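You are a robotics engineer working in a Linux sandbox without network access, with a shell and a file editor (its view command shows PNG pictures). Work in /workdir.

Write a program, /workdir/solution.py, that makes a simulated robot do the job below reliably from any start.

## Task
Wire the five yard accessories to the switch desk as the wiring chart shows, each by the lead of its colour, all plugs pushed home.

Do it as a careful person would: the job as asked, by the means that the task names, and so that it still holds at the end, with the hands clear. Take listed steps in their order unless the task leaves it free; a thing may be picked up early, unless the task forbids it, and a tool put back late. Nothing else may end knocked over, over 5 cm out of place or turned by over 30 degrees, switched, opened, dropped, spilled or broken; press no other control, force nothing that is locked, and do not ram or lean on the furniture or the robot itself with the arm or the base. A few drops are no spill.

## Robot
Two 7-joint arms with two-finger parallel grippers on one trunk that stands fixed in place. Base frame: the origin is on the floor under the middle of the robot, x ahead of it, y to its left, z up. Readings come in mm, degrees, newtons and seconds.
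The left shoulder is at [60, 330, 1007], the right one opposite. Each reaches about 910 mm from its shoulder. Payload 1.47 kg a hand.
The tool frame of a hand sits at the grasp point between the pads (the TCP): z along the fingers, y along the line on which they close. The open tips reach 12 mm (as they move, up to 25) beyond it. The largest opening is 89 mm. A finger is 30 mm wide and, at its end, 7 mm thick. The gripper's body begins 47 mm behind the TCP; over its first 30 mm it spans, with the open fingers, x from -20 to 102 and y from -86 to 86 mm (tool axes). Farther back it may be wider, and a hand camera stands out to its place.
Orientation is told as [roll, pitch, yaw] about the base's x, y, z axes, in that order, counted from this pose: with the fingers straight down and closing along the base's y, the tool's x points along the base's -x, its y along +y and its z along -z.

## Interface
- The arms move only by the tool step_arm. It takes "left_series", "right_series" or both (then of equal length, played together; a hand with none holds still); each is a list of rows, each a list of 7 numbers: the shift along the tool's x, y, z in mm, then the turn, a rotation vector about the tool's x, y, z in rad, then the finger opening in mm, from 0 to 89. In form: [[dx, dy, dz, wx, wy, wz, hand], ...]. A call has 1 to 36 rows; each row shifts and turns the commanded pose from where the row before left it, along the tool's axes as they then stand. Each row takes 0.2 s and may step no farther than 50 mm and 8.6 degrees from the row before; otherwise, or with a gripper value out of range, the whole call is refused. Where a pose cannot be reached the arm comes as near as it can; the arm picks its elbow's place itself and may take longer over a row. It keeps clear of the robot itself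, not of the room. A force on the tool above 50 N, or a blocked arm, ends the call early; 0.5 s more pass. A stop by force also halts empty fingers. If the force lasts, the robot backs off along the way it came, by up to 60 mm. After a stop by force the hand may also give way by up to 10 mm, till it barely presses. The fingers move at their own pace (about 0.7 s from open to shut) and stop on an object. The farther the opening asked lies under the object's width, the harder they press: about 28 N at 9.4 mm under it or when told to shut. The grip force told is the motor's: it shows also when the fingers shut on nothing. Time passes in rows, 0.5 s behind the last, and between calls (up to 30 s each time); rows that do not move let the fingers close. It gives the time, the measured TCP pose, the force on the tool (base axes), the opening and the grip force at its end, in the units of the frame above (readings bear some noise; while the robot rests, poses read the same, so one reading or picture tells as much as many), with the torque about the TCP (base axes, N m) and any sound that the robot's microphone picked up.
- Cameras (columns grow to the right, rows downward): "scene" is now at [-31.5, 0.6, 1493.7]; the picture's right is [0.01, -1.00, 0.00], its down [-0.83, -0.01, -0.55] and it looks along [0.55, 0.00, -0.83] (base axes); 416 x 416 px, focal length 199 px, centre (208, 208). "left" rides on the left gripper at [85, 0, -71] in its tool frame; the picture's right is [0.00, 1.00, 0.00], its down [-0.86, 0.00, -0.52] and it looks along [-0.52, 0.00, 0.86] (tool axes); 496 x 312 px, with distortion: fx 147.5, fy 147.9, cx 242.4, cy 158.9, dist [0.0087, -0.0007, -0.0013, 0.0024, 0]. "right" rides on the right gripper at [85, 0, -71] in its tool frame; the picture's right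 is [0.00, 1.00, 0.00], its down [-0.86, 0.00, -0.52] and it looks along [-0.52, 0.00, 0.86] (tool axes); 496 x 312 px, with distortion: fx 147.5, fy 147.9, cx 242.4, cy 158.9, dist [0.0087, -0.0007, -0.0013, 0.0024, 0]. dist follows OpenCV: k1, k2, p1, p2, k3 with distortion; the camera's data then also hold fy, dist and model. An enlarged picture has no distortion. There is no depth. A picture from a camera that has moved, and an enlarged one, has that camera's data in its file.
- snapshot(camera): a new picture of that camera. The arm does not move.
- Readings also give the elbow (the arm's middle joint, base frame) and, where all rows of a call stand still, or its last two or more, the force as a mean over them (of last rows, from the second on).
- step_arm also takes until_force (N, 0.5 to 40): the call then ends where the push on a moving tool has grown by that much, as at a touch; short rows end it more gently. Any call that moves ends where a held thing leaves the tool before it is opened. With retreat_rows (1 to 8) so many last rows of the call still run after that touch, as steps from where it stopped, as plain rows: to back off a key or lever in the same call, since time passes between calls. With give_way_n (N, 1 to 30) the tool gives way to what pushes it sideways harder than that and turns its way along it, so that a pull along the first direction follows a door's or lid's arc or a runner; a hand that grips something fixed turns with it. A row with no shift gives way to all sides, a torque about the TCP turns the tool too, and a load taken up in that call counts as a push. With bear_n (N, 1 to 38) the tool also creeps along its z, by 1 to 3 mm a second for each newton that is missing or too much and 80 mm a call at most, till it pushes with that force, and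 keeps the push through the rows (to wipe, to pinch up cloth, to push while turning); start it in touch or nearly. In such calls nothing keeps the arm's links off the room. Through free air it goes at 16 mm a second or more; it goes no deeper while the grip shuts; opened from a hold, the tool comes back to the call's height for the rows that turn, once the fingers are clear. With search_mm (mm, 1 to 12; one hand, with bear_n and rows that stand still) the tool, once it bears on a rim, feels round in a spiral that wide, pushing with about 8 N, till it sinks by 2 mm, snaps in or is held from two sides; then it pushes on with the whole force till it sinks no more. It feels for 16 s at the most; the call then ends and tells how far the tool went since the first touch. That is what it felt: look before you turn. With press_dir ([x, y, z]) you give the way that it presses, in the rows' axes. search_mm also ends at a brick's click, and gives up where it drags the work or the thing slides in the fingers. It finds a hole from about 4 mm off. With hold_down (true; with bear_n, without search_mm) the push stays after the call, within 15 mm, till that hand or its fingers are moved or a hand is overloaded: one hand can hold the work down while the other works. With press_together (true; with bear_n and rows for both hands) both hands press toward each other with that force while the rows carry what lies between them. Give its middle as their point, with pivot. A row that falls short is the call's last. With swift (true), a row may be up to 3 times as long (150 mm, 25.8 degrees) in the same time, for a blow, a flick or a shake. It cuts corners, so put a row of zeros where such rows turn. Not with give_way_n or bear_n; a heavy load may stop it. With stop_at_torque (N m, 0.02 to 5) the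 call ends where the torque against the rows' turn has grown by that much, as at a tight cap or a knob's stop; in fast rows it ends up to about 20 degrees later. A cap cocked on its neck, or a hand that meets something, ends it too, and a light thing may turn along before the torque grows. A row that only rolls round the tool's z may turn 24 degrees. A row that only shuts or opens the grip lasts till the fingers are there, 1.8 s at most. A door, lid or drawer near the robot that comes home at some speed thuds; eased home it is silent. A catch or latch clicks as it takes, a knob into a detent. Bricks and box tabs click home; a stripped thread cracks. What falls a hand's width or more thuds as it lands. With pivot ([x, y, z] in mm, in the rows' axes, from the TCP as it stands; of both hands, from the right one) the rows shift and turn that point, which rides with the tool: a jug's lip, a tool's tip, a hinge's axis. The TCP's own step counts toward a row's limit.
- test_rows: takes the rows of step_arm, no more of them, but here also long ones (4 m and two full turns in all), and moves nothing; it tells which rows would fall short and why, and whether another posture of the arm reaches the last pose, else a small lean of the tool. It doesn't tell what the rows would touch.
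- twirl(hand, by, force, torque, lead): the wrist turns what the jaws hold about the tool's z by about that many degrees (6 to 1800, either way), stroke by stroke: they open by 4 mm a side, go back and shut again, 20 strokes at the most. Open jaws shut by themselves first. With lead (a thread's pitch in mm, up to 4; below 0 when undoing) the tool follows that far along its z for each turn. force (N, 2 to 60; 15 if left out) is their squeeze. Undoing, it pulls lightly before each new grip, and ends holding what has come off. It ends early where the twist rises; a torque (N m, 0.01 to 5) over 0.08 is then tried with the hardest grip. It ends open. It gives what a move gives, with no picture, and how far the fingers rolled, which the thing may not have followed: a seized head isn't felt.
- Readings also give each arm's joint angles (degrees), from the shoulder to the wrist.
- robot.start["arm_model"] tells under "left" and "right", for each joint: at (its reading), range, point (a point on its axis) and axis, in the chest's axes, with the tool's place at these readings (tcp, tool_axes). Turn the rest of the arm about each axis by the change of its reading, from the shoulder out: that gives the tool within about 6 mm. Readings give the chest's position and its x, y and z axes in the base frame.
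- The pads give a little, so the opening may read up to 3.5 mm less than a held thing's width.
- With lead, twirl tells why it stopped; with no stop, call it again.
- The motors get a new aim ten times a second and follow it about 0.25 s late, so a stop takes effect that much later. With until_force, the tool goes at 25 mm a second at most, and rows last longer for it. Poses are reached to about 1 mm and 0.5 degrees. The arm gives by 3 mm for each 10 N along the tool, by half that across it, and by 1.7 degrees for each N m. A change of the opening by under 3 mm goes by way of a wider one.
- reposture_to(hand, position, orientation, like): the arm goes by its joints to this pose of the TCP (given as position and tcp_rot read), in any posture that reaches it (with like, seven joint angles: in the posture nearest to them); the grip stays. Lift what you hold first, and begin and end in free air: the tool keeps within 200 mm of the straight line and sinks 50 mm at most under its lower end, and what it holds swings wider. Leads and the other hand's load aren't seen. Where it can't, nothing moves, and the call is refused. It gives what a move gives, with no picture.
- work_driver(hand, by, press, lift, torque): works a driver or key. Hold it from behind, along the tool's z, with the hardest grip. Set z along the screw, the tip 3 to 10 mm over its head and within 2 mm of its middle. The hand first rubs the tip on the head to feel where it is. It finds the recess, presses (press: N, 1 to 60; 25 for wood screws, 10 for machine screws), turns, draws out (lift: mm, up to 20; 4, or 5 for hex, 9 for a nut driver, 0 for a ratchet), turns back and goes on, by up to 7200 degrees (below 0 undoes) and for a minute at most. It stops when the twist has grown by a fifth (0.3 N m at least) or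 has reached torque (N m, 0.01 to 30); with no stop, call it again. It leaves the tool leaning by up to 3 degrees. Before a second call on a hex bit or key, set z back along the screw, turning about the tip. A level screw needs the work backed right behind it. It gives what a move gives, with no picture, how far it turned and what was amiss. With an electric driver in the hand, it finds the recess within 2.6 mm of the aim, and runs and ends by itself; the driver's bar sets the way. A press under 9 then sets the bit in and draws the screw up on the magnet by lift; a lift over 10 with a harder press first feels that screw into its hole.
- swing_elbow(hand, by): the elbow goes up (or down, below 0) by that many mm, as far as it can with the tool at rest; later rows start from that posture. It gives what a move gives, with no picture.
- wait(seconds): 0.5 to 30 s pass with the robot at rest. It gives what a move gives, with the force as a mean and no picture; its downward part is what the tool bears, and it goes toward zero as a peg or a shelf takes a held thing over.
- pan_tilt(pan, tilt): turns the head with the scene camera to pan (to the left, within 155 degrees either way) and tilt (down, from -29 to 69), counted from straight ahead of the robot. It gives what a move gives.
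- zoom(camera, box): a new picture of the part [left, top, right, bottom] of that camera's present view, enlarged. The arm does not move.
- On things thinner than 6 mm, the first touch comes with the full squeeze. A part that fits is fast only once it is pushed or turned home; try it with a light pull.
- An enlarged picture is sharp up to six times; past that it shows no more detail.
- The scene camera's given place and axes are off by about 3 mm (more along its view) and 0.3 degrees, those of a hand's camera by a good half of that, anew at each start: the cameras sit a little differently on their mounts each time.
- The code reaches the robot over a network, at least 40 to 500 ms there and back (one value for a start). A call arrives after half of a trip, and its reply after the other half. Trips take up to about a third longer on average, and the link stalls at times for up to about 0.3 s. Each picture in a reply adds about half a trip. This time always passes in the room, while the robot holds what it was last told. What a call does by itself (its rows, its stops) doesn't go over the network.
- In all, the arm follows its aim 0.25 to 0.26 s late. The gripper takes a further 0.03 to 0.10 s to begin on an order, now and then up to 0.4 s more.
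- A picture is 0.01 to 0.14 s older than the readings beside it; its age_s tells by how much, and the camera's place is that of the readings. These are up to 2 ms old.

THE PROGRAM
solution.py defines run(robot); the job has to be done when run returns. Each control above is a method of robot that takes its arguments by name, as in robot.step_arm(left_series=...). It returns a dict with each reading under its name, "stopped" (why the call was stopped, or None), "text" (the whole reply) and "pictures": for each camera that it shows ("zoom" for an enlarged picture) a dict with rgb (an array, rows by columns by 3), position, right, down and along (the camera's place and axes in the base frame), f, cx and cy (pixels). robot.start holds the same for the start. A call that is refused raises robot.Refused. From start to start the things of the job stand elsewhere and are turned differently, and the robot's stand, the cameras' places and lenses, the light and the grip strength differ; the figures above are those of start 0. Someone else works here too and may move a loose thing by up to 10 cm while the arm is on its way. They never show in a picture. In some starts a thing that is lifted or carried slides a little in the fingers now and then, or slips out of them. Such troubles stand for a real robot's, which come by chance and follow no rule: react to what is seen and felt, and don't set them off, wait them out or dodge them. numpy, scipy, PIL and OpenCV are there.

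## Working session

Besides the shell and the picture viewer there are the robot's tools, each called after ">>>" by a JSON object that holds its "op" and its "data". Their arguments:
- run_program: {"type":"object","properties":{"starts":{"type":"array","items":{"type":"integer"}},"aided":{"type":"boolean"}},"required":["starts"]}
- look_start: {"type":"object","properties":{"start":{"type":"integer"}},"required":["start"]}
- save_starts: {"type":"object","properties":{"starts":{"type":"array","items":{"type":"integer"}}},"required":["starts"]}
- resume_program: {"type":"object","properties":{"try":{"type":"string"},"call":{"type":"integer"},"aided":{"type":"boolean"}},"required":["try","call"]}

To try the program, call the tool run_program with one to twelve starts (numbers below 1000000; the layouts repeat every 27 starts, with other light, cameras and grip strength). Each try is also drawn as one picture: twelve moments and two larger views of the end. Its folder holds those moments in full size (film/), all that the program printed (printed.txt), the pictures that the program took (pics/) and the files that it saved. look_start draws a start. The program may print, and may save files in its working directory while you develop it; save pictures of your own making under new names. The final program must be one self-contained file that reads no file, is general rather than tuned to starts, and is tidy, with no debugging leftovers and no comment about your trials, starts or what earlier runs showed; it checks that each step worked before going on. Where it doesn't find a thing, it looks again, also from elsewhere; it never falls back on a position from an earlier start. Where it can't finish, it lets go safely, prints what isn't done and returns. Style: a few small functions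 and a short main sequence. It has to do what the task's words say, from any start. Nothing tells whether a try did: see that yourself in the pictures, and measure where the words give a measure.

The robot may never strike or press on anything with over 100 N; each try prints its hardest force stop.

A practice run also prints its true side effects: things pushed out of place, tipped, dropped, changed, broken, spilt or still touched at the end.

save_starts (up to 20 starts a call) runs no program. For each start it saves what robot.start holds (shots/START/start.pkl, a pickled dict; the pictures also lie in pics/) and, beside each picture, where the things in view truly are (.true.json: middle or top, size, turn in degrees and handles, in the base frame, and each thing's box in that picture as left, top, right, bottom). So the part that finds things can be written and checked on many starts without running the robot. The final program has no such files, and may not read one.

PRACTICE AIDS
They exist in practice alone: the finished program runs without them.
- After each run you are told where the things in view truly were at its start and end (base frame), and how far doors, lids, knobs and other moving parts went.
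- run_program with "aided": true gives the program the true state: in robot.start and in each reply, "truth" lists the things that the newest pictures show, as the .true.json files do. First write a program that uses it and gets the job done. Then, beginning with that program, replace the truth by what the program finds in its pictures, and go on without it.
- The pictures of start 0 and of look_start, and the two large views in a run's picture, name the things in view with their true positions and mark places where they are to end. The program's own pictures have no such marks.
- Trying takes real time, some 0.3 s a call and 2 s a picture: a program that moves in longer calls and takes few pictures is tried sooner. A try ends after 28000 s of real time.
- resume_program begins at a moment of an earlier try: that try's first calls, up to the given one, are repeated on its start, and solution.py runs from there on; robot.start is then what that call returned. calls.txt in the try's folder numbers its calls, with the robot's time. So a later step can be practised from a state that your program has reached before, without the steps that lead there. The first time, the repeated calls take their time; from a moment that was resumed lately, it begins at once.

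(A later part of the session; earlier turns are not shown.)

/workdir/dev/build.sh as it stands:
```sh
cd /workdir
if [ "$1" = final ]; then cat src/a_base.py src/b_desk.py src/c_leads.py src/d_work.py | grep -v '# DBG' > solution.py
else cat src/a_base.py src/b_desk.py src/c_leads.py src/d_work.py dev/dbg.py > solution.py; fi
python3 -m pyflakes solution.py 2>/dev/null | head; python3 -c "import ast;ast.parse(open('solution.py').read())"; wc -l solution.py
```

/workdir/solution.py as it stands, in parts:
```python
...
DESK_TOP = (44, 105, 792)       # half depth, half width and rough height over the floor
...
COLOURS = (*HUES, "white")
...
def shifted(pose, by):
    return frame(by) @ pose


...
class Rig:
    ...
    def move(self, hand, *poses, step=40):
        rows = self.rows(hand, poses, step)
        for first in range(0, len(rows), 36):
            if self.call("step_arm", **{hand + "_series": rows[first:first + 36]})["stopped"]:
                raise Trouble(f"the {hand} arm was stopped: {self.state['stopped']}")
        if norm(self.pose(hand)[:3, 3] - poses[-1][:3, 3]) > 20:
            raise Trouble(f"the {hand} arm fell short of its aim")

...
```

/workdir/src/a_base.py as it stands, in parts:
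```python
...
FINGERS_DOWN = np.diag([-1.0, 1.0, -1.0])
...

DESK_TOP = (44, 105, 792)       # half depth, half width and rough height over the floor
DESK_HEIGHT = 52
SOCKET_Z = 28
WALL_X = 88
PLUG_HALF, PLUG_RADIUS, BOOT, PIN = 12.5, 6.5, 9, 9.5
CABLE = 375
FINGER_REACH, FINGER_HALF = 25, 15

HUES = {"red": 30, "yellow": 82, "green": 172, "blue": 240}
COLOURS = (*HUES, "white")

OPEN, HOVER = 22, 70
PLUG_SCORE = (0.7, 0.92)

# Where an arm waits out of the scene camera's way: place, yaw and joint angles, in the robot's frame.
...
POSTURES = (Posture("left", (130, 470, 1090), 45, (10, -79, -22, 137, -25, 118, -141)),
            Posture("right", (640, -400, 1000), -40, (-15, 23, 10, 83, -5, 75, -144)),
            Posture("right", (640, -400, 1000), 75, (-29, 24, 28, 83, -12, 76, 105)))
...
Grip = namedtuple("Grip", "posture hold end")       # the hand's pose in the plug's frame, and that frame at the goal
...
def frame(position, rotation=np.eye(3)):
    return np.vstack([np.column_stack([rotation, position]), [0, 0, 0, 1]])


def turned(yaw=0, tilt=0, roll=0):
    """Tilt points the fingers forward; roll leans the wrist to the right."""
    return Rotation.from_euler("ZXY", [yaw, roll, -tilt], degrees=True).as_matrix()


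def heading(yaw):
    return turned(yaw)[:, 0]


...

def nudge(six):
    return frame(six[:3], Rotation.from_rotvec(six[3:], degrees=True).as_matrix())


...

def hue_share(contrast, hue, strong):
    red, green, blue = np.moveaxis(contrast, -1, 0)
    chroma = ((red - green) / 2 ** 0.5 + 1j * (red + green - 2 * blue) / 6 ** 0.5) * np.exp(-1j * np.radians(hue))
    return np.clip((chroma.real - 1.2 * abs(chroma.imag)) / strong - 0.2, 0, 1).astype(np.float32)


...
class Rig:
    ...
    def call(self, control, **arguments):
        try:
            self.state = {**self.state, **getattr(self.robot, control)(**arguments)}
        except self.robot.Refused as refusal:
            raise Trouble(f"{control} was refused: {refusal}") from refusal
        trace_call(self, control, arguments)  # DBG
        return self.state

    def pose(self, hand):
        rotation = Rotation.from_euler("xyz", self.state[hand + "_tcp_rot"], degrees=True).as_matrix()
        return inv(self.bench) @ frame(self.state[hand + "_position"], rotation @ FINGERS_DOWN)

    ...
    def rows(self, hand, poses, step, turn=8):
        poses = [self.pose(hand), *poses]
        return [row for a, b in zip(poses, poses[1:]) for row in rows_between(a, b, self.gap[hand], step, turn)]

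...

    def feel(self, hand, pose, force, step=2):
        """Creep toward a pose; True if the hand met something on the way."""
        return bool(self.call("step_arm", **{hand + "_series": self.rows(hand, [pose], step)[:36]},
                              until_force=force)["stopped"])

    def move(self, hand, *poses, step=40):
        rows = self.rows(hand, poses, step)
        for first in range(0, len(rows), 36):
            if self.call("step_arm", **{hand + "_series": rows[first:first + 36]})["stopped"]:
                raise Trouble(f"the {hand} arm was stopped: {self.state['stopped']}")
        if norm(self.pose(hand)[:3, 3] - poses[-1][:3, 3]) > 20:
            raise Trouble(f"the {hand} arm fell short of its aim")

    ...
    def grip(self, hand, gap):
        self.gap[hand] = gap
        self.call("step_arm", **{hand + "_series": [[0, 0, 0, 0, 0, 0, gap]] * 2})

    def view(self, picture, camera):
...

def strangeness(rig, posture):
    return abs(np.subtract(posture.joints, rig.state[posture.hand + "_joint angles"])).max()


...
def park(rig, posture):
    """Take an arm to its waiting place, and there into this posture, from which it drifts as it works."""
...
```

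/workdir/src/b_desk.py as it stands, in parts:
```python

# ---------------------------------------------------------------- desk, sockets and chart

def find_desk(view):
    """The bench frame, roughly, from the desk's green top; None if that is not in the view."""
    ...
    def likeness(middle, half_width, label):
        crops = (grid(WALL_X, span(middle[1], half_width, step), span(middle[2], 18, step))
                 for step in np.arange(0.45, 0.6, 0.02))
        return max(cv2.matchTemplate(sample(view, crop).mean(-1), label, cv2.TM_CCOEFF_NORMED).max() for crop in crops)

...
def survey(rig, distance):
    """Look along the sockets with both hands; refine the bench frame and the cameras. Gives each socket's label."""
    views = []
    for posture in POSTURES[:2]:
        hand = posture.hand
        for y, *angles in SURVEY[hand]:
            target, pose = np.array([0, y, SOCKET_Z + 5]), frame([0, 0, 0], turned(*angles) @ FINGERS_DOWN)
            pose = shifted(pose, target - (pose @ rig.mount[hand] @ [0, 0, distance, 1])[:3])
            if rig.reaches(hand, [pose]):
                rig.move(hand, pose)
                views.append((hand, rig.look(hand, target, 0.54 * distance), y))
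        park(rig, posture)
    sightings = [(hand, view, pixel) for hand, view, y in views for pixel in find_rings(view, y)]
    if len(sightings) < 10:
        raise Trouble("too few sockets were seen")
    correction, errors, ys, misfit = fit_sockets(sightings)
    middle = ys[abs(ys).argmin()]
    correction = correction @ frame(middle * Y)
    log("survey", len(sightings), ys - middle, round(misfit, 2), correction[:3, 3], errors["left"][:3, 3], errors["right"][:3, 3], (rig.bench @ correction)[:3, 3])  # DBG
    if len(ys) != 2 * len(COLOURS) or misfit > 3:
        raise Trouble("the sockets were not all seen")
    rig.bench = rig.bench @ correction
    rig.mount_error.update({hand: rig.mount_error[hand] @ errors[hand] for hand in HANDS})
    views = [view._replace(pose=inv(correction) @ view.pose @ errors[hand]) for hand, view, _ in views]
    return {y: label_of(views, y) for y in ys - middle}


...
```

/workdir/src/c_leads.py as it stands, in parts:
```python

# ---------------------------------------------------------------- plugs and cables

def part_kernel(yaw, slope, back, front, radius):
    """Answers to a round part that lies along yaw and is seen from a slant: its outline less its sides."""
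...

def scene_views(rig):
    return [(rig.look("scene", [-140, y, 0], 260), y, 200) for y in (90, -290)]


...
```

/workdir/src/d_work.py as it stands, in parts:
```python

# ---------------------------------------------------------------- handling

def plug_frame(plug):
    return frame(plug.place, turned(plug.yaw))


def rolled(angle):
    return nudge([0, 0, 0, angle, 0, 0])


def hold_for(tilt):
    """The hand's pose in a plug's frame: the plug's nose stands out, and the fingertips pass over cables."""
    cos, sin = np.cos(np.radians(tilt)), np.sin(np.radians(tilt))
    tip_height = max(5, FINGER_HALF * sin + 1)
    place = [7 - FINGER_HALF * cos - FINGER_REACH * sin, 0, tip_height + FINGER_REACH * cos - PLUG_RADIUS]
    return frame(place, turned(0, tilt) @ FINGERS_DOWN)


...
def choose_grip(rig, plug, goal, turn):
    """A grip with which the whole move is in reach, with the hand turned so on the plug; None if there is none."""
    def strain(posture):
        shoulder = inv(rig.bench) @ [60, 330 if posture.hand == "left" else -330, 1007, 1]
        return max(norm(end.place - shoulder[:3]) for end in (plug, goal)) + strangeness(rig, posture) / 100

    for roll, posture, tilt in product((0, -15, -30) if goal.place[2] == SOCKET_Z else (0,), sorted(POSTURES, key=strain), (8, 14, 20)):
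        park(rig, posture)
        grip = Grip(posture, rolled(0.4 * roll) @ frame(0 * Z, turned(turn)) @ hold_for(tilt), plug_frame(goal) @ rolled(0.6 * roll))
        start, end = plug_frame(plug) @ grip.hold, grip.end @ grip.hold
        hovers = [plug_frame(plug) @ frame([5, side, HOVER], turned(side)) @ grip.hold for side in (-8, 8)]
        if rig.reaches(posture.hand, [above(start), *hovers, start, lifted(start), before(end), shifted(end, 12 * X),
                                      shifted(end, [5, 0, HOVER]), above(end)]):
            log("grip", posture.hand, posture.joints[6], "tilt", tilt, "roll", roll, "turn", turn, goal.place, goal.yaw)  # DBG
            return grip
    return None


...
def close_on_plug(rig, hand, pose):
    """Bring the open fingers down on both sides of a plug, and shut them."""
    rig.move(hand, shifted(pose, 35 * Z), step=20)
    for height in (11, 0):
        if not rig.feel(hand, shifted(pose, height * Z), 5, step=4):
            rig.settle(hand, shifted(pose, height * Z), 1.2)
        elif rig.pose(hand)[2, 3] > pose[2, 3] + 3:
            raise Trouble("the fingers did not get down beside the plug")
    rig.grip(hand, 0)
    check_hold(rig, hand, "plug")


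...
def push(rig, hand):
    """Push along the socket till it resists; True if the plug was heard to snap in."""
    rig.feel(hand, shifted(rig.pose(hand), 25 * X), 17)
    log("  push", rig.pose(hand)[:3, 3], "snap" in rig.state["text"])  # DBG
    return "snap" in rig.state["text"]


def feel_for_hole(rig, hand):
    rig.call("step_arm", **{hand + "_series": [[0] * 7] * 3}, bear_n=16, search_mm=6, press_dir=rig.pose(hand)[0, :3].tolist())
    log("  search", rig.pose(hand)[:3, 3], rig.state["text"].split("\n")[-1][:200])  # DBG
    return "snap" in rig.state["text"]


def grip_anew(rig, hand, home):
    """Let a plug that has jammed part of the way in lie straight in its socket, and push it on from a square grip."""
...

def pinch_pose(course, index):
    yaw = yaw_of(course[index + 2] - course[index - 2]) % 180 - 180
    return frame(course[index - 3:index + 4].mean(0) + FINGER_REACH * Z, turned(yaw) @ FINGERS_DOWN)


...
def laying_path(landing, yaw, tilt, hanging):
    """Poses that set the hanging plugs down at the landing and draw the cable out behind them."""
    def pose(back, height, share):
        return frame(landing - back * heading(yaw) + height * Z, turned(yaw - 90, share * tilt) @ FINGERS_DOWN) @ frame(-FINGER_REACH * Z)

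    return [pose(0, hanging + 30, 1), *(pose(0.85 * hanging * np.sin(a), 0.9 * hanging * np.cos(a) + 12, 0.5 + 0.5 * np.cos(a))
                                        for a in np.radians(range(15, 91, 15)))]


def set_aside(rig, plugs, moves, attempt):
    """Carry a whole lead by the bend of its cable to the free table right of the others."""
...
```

```bash
cd /workdir && python3 - <<'P'
def sub(p,*pairs):
    s=open(p).read()
    for a,b in pairs:
        assert a in s,a
        s=s.replace(a,b)
    open(p,'w').write(s)
sub('src/d_work.py',
('''    rig.move(hand, shifted(pose, 35 * Z), step=20)
    for height in (11, 0):''','''    for height in (11, 0):'''))
sub('src/b_desk.py',
('''    if len(ys) != 2 * len(COLOURS) or misfit > 3:''','''    if sorted(Counter(abs(ys - middle) < DESK_TOP[1]).values()) != [len(COLOURS)] * 2 or misfit > 3:'''))
P
bash dev/build.sh final; awk 'length>120{print FILENAME":"FNR": "$0}' solution.py
```

```text
974 solution.py
solution.py:283:         return np.r_[y - ndimage.mean(y, which, which), z - SOCKET_Z, trust * p[3:] / np.tile([2, 2, 2, 0.2, 0.2, 0.2], 2)]
solution.py:335:         table = np.array([[likeness(bars[colour][end] + offset, half_width, labels[y]) for y in sockets] for colour in HUES])
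solution.py:418:     solid = {colour: (2 * cv2.morphologyEx(maps[colour], cv2.MORPH_OPEN, disc) + maps[colour]) / 3 for colour in colours}
solution.py:646:     for roll, posture, tilt in product((0, -15, -30) if goal.place[2] == SOCKET_Z else (0,), sorted(POSTURES, key=strain), (8, 14, 20)):
solution.py:648:         grip = Grip(posture, rolled(0.4 * roll) @ frame(0 * Z, turned(turn)) @ hold_for(tilt), plug_frame(goal) @ rolled(0.6 * roll))
solution.py:697:     rig.call("step_arm", **{hand + "_series": [[0] * 7] * 3}, bear_n=16, search_mm=6, press_dir=rig.pose(hand)[0, :3].tolist())
solution.py:718:     if not (push(rig, hand) or push(rig, hand) or feel_for_hole(rig, hand) or push(rig, hand) or grip_anew(rig, hand, home)):
solution.py:758:     """Ways to bring a plug that no grip can take to its socket nearer and straighter: (place, turn of the hand on it)."""
solution.py:863:         return frame(landing - back * heading(yaw) + height * Z, turned(yaw - 90, share * tilt) @ FINGERS_DOWN) @ frame(-FINGER_REACH * Z)
solution.py:865:     return [pose(0, hanging + 30, 1), *(pose(0.85 * hanging * np.sin(a), 0.9 * hanging * np.cos(a) + 12, 0.5 + 0.5 * np.cos(a))
```

```bash
cd /workdir && cat > dev/sub.py <<'P'
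def sub(p,*pairs):
    s=open(p).read()
    for a,b in pairs:
        assert s.count(a)==1,(s.count(a),a)
        s=s.replace(a,b)
    open(p,'w').write(s)
P
python3 - <<'P'
exec(open('dev/sub.py').read())
sub('src/a_base.py',
('''DESK_TOP = (44, 105, 792)       # half depth, half width and rough height over the floor
DESK_HEIGHT = 52
SOCKET_Z = 28
WALL_X = 88
PLUG_HALF, PLUG_RADIUS, BOOT, PIN = 12.5, 6.5, 9, 9.5
CABLE = 375
FINGER_REACH, FINGER_HALF = 25, 15

HUES = {"red": 30, "yellow": 82, "green": 172, "blue": 240}
COLOURS = (*HUES, "white")

OPEN, HOVER = 22, 70
PLUG_SCORE = (0.7, 0.92)
''','''# The sizes of the things.
DESK_TOP = (44, 105, 792)                               # half depth, half width and rough height over the floor
DESK_HEIGHT, SOCKET_Z, WALL_X = 52, 28, 88
PLUG_HALF, PLUG_RADIUS, BOOT, PIN = 12.5, 6.5, 9, 9.5   # the body, the black sleeve behind it and the pin before it
CABLE = 375
FINGER_REACH, FINGER_HALF = 25, 15                      # a fingertip's reach beyond the TCP, and half its width

HUES = {"red": 30, "yellow": 82, "green": 172, "blue": 240}
COLOURS = (*HUES, "white")
PLUG_SCORE = (0.7, 0.92)                                # the least match for a coloured plug and for a white one
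OPEN, HOVER = 22, 70                                    # the opening round a plug, and the height from which to look
'''),
('''def nudge(six):
''','''def nudge(six):
    """The pose with this shift and rotation vector."""
'''),
('''def hue_share(contrast, hue, strong):
''','''def hue_share(contrast, hue, strong):
    """From 0 to 1, how strongly a colour contrast leans toward a hue."""
'''),
('''    def feel(self, hand, pose, force, step=2):
        """Creep toward a pose; True if the hand met something on the way."""
        return bool(self.call("step_arm", **{hand + "_series": self.rows(hand, [pose], step)[:36]},
                              until_force=force)["stopped"])
''','''    def step(self, hand, rows, **options):
        """Play some rows; True if they were stopped early."""
        return bool(self.call("step_arm", **{hand + "_series": rows}, **options)["stopped"])

    def feel(self, hand, pose, force, step=2):
        """Creep toward a pose; True if the hand met something on the way."""
        return self.step(hand, self.rows(hand, [pose], step)[:36], until_force=force)
'''),
('''            if self.call("step_arm", **{hand + "_series": rows[first:first + 36]})["stopped"]:
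''','''            if self.step(hand, rows[first:first + 36]):
'''),
('''        self.call("step_arm", **{hand + "_series": [[0, 0, 0, 0, 0, 0, gap]] * 2})
''','''        self.step(hand, [[0, 0, 0, 0, 0, 0, gap]] * 2)
'''),
('''def strangeness(rig, posture):
''','''def strangeness(rig, posture):
    """How far the arm's joints are from a posture."""
'''),
)
sub('src/b_desk.py',
('''
# ---------------------------------------------------------------- desk''','''

# ---------------------------------------------------------------- desk'''),
('''        return np.r_[y - ndimage.mean(y, which, which), z - SOCKET_Z, trust * p[3:] / np.tile([2, 2, 2, 0.2, 0.2, 0.2], 2)]
''','''        usual_error = np.tile([2, 2, 2, 0.2, 0.2, 0.2], 2)
        return np.r_[y - ndimage.mean(y, which, which), z - SOCKET_Z, trust * p[3:] / usual_error]
'''),
('''        table = np.array([[likeness(bars[colour][end] + offset, half_width, labels[y]) for y in sockets] for colour in HUES])
''','''        table = np.array([[likeness(bars[colour][end] + offset, half_width, labels[y]) for y in sockets]
                          for colour in HUES])
'''))
sub('src/c_leads.py',
('''
# ---------------------------------------------------------------- plugs and''','''

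# ---------------------------------------------------------------- plugs and'''),
('''    solid = {colour: (2 * cv2.morphologyEx(maps[colour], cv2.MORPH_OPEN, disc) + maps[colour]) / 3 for colour in colours}
''','''    solid = {colour: (2 * cv2.morphologyEx(layer, cv2.MORPH_OPEN, disc) + layer) / 3 for colour, layer in maps.items()}
'''),
('''def scene_views(rig):
''','''def scene_views(rig):
    """Views of the table's halves, each with the y of its middle and its half width."""
'''))
sub('src/d_work.py',
('''
# ---------------------------------------------------------------- handling''','''

# ---------------------------------------------------------------- handling'''),
('''    for roll, posture, tilt in product((0, -15, -30) if goal.place[2] == SOCKET_Z else (0,), sorted(POSTURES, key=strain), (8, 14, 20)):
        park(rig, posture)
        grip = Grip(posture, rolled(0.4 * roll) @ frame(0 * Z, turned(turn)) @ hold_for(tilt), plug_frame(goal) @ rolled(0.6 * roll))
''','''    rolls = (0, -15, -30) if goal.place[2] == SOCKET_Z else (0,)
    for roll, posture, tilt in product(rolls, sorted(POSTURES, key=strain), (8, 14, 20)):
        park(rig, posture)
        hold = rolled(0.4 * roll) @ frame(0 * Z, turned(turn)) @ hold_for(tilt)
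        grip = Grip(posture, hold, plug_frame(goal) @ rolled(0.6 * roll))
'''),
('''        start, end = plug_frame(plug) @ grip.hold, grip.end @ grip.hold
        hovers = [plug_frame(plug) @ frame([5, side, HOVER], turned(side)) @ grip.hold for side in (-8, 8)]
''','''        start, end = plug_frame(plug) @ hold, grip.end @ hold
        hovers = [plug_frame(plug) @ frame([5, side, HOVER], turned(side)) @ hold for side in (-8, 8)]
'''),
('''def feel_for_hole(rig, hand):
    rig.call("step_arm", **{hand + "_series": [[0] * 7] * 3}, bear_n=16, search_mm=6, press_dir=rig.pose(hand)[0, :3].tolist())
''','''def feel_for_hole(rig, hand):
    """Feel round for the socket with a pin that has met its rim; True if the plug was heard to snap in."""
    rig.step(hand, [[0] * 7] * 3, bear_n=16, search_mm=6, press_dir=rig.pose(hand)[0, :3].tolist())
'''),
('''    if not (push(rig, hand) or push(rig, hand) or feel_for_hole(rig, hand) or push(rig, hand) or grip_anew(rig, hand, home)):
''','''    if not (any(way(rig, hand) for way in (push, push, feel_for_hole, push)) or grip_anew(rig, hand, home)):
'''),
('''    """Ways to bring a plug that no grip can take to its socket nearer and straighter: (place, turn of the hand on it)."""
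''','''    """Places, nearer and straighter, for a plug that no grip takes to its socket; each with the hand's turn on it."""
'''),
('''    def pose(back, height, share):
        return frame(landing - back * heading(yaw) + height * Z, turned(yaw - 90, share * tilt) @ FINGERS_DOWN) @ frame(-FINGER_REACH * Z)

    return [pose(0, hanging + 30, 1), *(pose(0.85 * hanging * np.sin(a), 0.9 * hanging * np.cos(a) + 12, 0.5 + 0.5 * np.cos(a))
                                        for a in np.radians(range(15, 91, 15)))]
''','''    def pose(back, height, share):
        tips = frame(landing - back * heading(yaw) + height * Z, turned(yaw - 90, share * tilt) @ FINGERS_DOWN)
        return tips @ frame(-FINGER_REACH * Z)

    arc = [pose(0.85 * hanging * np.sin(a), 0.9 * hanging * np.cos(a) + 12, 0.5 + 0.5 * np.cos(a))
           for a in np.radians(range(15, 91, 15))]
    return [pose(0, hanging + 30, 1), *arc]
'''),
('''def pinch_pose(course, index):
''','''def pinch_pose(course, index):
    """The right hand's pose with its fingertips on the table on both sides of a cable."""
'''))
P
bash dev/build.sh final; awk 'length>120{print FILENAME":"FNR": "$0}' solution.py; python3 -m pycodestyle --max-line-length=120 solution.py 2>/dev/null | head; grep -n "log(\|dump\|film\|note_" solution.py | grep -v np.log
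```

```text
990 solution.py
```

>>> {"op": "run_program", "data": {"starts": [65,54]}}

```text
start 65: the program ran to its end; ended at 617 s after 342 calls; force stops 0; side effects: none; picture: runs/028_start65/film.png
truly, at the start (base frame, mm): red lead middle [517.0, -142.0, 743.0]; red plug middle [582.0, -49.0, 746.0], turned 132.0 degrees; red plug middle [616.0, -88.0, 747.0], turned 132.0 degrees; yellow lead middle [414.0, 33.0, 743.0]; yellow plug middle [450.0, 142.0, 746.0], turned 149.0 degrees; yellow plug middle [494.0, 114.0, 746.0], turned 149.0 degrees; green lead middle [628.0, -96.0, 743.0]; green plug middle [686.0, 2.0, 746.0], turned 136.0 degrees; green plug middle [724.0, -34.0, 746.0], turned 136.0 degrees; blue lead middle [493.0, -54.0, 743.0]; blue plug middle [519.0, 57.0, 746.0], turned 154.0 degrees; blue plug middle [566.0, 34.0, 746.0], turned 154.0 degrees; white lead middle [388.0, 127.0, 743.0]; white plug middle [437.0, 224.0, 746.0], turned 149.0 degrees; white plug middle [482.0, 197.0, 746.0], turned 149.0 degrees; door lever middle [361.0, 519.0, 1021.0], turned to -0.0 degrees (shut 0.0, open 40.0)
truly, at the end (base frame, mm): red lead middle [547.0, 22.0, 755.0]; red plug middle [535.0, 168.0, 768.0], turned 135.0 degrees; red plug middle [696.0, 7.0, 768.0], turned 135.0 degrees; yellow lead middle [427.0, 130.0, 753.0]; yellow plug middle [439.0, 265.0, 768.0], turned 135.0 degrees; yellow plug middle [562.0, 142.0, 768.0], turned 135.0 degrees; green lead middle [595.0, -30.0, 753.0]; green plug middle [588.0, 115.0, 768.0], turned 135.0 degrees; green plug middle [738.0, -35.0, 768.0], turned 135.0 degrees; blue lead middle [477.0, 84.0, 753.0]; blue plug middle [481.0, 222.0, 768.0], turned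 135.0 degrees; blue plug middle [615.0, 88.0, 768.0], turned 135.0 degrees; white lead middle [636.0, -73.0, 753.0]; white plug middle [642.0, 61.0, 768.0], turned 135.0 degrees; white plug middle [781.0, -78.0, 768.0], turned 135.0 degrees; door lever middle [361.0, 519.0, 1021.0], turned to -0.0 degrees (shut 0.0, open 40.0)
truly, parts that move: door lever turns from 0 (shut) to 40 (open) degrees: -0 at the start, -0 to -0 on the way, -0 at the end
All five leads are wired and pushed home.

start 54: the program ran to its end; ended at 599 s after 349 calls; force stops 0; side effects: none; picture: runs/028_start54/film.png
truly, at the start (base frame, mm): red lead middle [537.0, -117.0, 743.0]; red plug middle [598.0, -21.0, 746.0], turned 134.0 degrees; red plug middle [634.0, -58.0, 746.0], turned 134.0 degrees; yellow lead middle [384.0, 41.0, 743.0]; yellow plug middle [463.0, 123.0, 746.0], turned 123.0 degrees; yellow plug middle [491.0, 79.0, 746.0], turned 123.0 degrees; green lead middle [617.0, -238.0, 743.0]; green plug middle [649.0, -129.0, 746.0], turned 151.0 degrees; green plug middle [694.0, -155.0, 746.0], turned 151.0 degrees; blue lead middle [527.0, -4.0, 743.0]; blue plug middle [611.0, 73.0, 746.0], turned 119.0 degrees; blue plug middle [636.0, 27.0, 746.0], turned 119.0 degrees; white lead middle [321.0, 93.0, 743.0]; white plug middle [369.0, 197.0, 746.0], turned 142.0 degrees; white plug middle [410.0, 165.0, 746.0], turned 142.0 degrees; door lever middle [361.0, 519.0, 1021.0], turned to -0.0 degrees (shut 0.0, open 40.0)
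truly, at the end (base frame, mm): red lead middle [548.0, 21.0, 753.0]; red plug middle [535.0, 168.0, 767.0], turned 135.0 degrees; red plug middle [696.0, 7.0, 768.0], turned 135.0 degrees; yellow lead middle [428.0, 130.0, 752.0]; yellow plug middle [439.0, 265.0, 768.0], turned 135.0 degrees; yellow plug middle [562.0, 142.0, 768.0], turned 135.0 degrees; green lead middle [593.0, -29.0, 753.0]; green plug middle [588.0, 115.0, 768.0], turned 135.0 degrees; green plug middle [738.0, -35.0, 768.0], turned 135.0 degrees; blue lead middle [476.0, 84.0, 753.0]; blue plug middle [481.0, 222.0, 768.0], turned 135.0 degrees; blue plug middle [615.0, 88.0, 768.0], turned 135.0 degrees; white lead middle [641.0, -79.0, 754.0]; white plug middle [642.0, 61.0, 768.0], turned 135.0 degrees; white plug middle [781.0, -78.0, 768.0], turned 135.0 degrees; door lever middle [361.0, 519.0, 1021.0], turned to -0.0 degrees (shut 0.0, open 40.0)
truly, parts that move: door lever turns from 0 (shut) to 40 (open) degrees: -0 at the start, -0 to -0 on the way, -0 at the end
All five leads are wired and pushed home.
```

```bash
cd /workdir && cp solution.py dev/final_v1.py && cmp solution.py runs/028_start54/solution.py && echo same && ls runs | tail -3
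```

```text
same
027_start38
028_start54
028_start65
```

>>> {"op": "run_program", "data": {"starts": [14,15,16]}}

```text
start 14: the program ran to its end; ended at 993 s after 551 calls; force stops 204, the hardest at 85 N; side effects: none; picture: runs/029_start14/film.png
truly, at the start (base frame, mm): red lead middle [276.0, -294.0, 743.0]; red plug middle [381.0, -332.0, 746.0], turned 62.0 degrees; red plug middle [357.0, -376.0, 746.0], turned 56.0 degrees; yellow lead middle [305.0, -139.0, 743.0]; yellow plug middle [419.0, -138.0, 746.0], turned 78.0 degrees; yellow plug middle [407.0, -189.0, 746.0], turned 77.0 degrees; green lead middle [339.0, -511.0, 743.0]; green plug middle [452.0, -505.0, 746.0], turned 80.0 degrees; green plug middle [443.0, -556.0, 746.0], turned 80.0 degrees; blue lead middle [317.0, -240.0, 744.0]; blue plug middle [431.0, -231.0, 746.0], turned 83.0 degrees; blue plug middle [423.0, -283.0, 746.0], turned 79.0 degrees; white lead middle [292.0, -128.0, 745.0]; white plug middle [370.0, -44.0, 746.0], turned 126.0 degrees; white plug middle [397.0, -86.0, 747.0], turned 124.0 degrees; door lever middle [622.0, 211.0, 1021.0], turned to -0.0 degrees (shut 0.0, open 40.0)
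truly, at the end (base frame, mm): red lead middle [402.0, -273.0, 754.0]; red plug middle [497.0, -159.0, 768.0], turned 90.0 degrees; red plug middle [497.0, -387.0, 768.0], turned 90.0 degrees; yellow lead middle [394.0, -111.0, 752.0]; yellow plug middle [497.0, -23.0, 768.0], turned 90.0 degrees; yellow plug middle [497.0, -197.0, 768.0], turned 90.0 degrees; green lead middle [399.0, -340.0, 753.0]; green plug middle [497.0, -235.0, 768.0], turned 90.0 degrees; green plug middle [497.0, -447.0, 768.0], turned 90.0 degrees; blue lead middle [396.0, -178.0, 753.0]; blue plug middle [497.0, -83.0, 768.0], turned 90.0 degrees; blue plug middle [497.0, -273.0, 768.0], turned 90.0 degrees; white lead middle [397.0, -411.0, 753.0]; white plug middle [497.0, -311.0, 768.0], turned 90.0 degrees; white plug middle [497.0, -507.0, 768.0], turned 90.0 degrees
truly, parts that move: door lever turns from 0 (shut) to 40 (open) degrees: -0 at the start, -0 to -0 on the way, -0 at the end
Looking again: the chart's words match no label.
All five leads are wired and pushed home.

start 15: the program ran to its end; ended at 710 s after 343 calls; force stops 0; side effects: none; picture: runs/029_start15/film.png
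truly, at the start (base frame, mm): red lead middle [601.0, -86.0, 743.0]; red plug middle [666.0, 7.0, 746.0], turned 132.0 degrees; red plug middle [701.0, -32.0, 746.0], turned 132.0 degrees; yellow lead middle [391.0, 46.0, 743.0]; yellow plug middle [443.0, 147.0, 746.0], turned 139.0 degrees; yellow plug middle [483.0, 113.0, 746.0], turned 139.0 degrees; green lead middle [605.0, -234.0, 742.0]; green plug middle [645.0, -127.0, 746.0], turned 146.0 degrees; green plug middle [688.0, -156.0, 746.0], turned 146.0 degrees; blue lead middle [473.0, -44.0, 743.0]; blue plug middle [550.0, 39.0, 746.0], turned 124.0 degrees; blue plug middle [579.0, -4.0, 746.0], turned 124.0 degrees; white lead middle [348.0, 168.0, 743.0]; white plug middle [421.0, 255.0, 746.0], turned 127.0 degrees; white plug middle [452.0, 214.0, 746.0], turned 127.0 degrees; door lever middle [361.0, 519.0, 1021.0], turned to -0.0 degrees (shut 0.0, open 40.0)
truly, at the end (base frame, mm): red lead middle [547.0, 22.0, 754.0]; red plug middle [535.0, 168.0, 768.0], turned 135.0 degrees; red plug middle [696.0, 7.0, 768.0], turned 135.0 degrees; yellow lead middle [428.0, 130.0, 752.0]; yellow plug middle [439.0, 265.0, 768.0], turned 135.0 degrees; yellow plug middle [562.0, 142.0, 768.0], turned 135.0 degrees; green lead middle [593.0, -29.0, 754.0]; green plug middle [588.0, 115.0, 768.0], turned 135.0 degrees; green plug middle [738.0, -35.0, 768.0], turned 135.0 degrees; blue lead middle [476.0, 84.0, 753.0]; blue plug middle [481.0, 222.0, 768.0], turned 135.0 degrees; blue plug middle [615.0, 88.0, 768.0], turned 135.0 degrees; white lead middle [641.0, -79.0, 753.0]; white plug middle [642.0, 61.0, 768.0], turned 135.0 degrees; white plug middle [781.0, -78.0, 768.0], turned 135.0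 degrees; door lever middle [361.0, 519.0, 1021.0], turned to -0.0 degrees (shut 0.0, open 40.0)
truly, parts that move: door lever turns from 0 (shut) to 40 (open) degrees: -0 at the start, -0 to -0 on the way, -0 at the end
All five leads are wired and pushed home.

start 16: the program ran to its end; ended at 1749 s after 1016 calls; force stops 0; side effects: none; picture: runs/029_start16/film.png
truly, at the start (base frame, mm): red lead middle [584.0, -1.0, 745.0]; red plug middle [627.0, 103.0, 746.0], turned 138.0 degrees; red plug middle [671.0, 74.0, 747.0], turned 142.0 degrees; yellow lead middle [405.0, 229.0, 743.0]; yellow plug middle [473.0, 320.0, 746.0], turned 130.0 degrees; yellow plug middle [506.0, 280.0, 746.0], turned 130.0 degrees; green lead middle [606.0, -9.0, 743.0]; green plug middle [705.0, 47.0, 746.0], turned 106.0 degrees; green plug middle [720.0, -3.0, 746.0], turned 106.0 degrees; blue lead middle [537.0, 97.0, 743.0]; blue plug middle [560.0, 209.0, 746.0], turned 155.0 degrees; blue plug middle [607.0, 187.0, 746.0], turned 155.0 degrees; white lead middle [336.0, 283.0, 743.0]; white plug middle [387.0, 385.0, 746.0], turned 140.0 degrees; white plug middle [427.0, 351.0, 746.0], turned 140.0 degrees; door lever middle [361.0, 660.0, 1021.0], turned to -0.0 degrees (shut 0.0, open 40.0)
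truly, at the end (base frame, mm): red lead middle [571.0, 180.0, 764.0]; red plug middle [535.0, 310.0, 768.0], turned 135.0 degrees; red plug middle [696.0, 149.0, 768.0], turned 135.0 degrees; yellow lead middle [431.0, 266.0, 755.0]; yellow plug middle [438.0, 404.0, 768.0], turned 138.0 degrees; yellow plug middle [561.0, 283.0, 768.0], turned 135.0 degrees; green lead middle [604.0, 141.0, 762.0]; blue lead middle [475.0, 227.0, 752.0]; blue plug middle [481.0, 364.0, 768.0], turned 135.0 degrees; blue plug middle [615.0, 229.0, 768.0], turned 135.0 degrees; white lead middle [653.0, 91.0, 762.0]; white plug middle [642.0, 202.0, 768.0], turned 136.0 degrees; white plug middle [780.0, 64.0, 768.0], turned -47.0 degrees; door lever middle [361.0, 660.0, 1021.0], turned to -0.0 degrees (shut 0.0, open 40.0); dusting cloth middle [543.0, -643.0, 803.0], its own corners [[780.0, -646.0, 803.0], [553.0, -416.0, 804.0], [318.0, -639.0, 803.0], [545.0, -868.0, 805.0]], 100% lying open; door middle [157.0, 864.0, 999.0], turned to 0.0 degrees (shut 0.0, open 100.0)
truly, parts that move: door lever turns from 0 (shut) to 40 (open) degrees: -0 at the start, -0 to -0 on the way, -0 at the end; door turns from 0 (shut) to 100 (open) degrees: 0 at the start, 0 to 0 on the way, 0 at the end
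Trying again: there is no place for the white lead within reach.
Trying again: there is no place for the white lead within reach.
Trying again: there is no place for the white lead within reach.
Trying again: there is no place for the white lead within reach.
Trying again: no single plug is between the fingers.
Trying again: the white plug is no longer where it was seen.
Trying again: the white cable is no longer where it was seen.
Trying again: no single plug is between the fingers.
Trying again: the fingers did not get down beside the plug.
Trying again: the fingers did not get down beside the plug.
Trying again: no single cable is between the fingers.
Trying again: the white plug is no longer where it was seen.
Trying again: the white plug is no longer where it was seen.
Trying again: the white cable is no longer where it was seen.
Trying again: no single plug is between the fingers.
Trying again: the white cable is no longer where it was seen.
Trying again: the white plug is no longer where it was seen.
Trying again: no single plug is between the fingers.
Trying again: no single cable is between the fingers.
Trying again: no single plug is between the fingers.
Trying again: the white plug is no longer where it was seen.
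Trying again: the white plug is no longer where it was seen.
Trying again: the white cable is no longer where it was seen.
Trying again: the white plug is no longer where it was seen.
Trying again: no single plug is between the fingers.
Trying again: no single cable is between the fingers.
Trying again: no single plug is between the fingers.
Trying again: the white plug is no longer where it was seen.
Trying again: no single cable is between the fingers.
Trying again: the white plug is no longer where it was seen.
Trying again: the fingers did not get down beside the plug.
All five leads are wired and pushed home.
```

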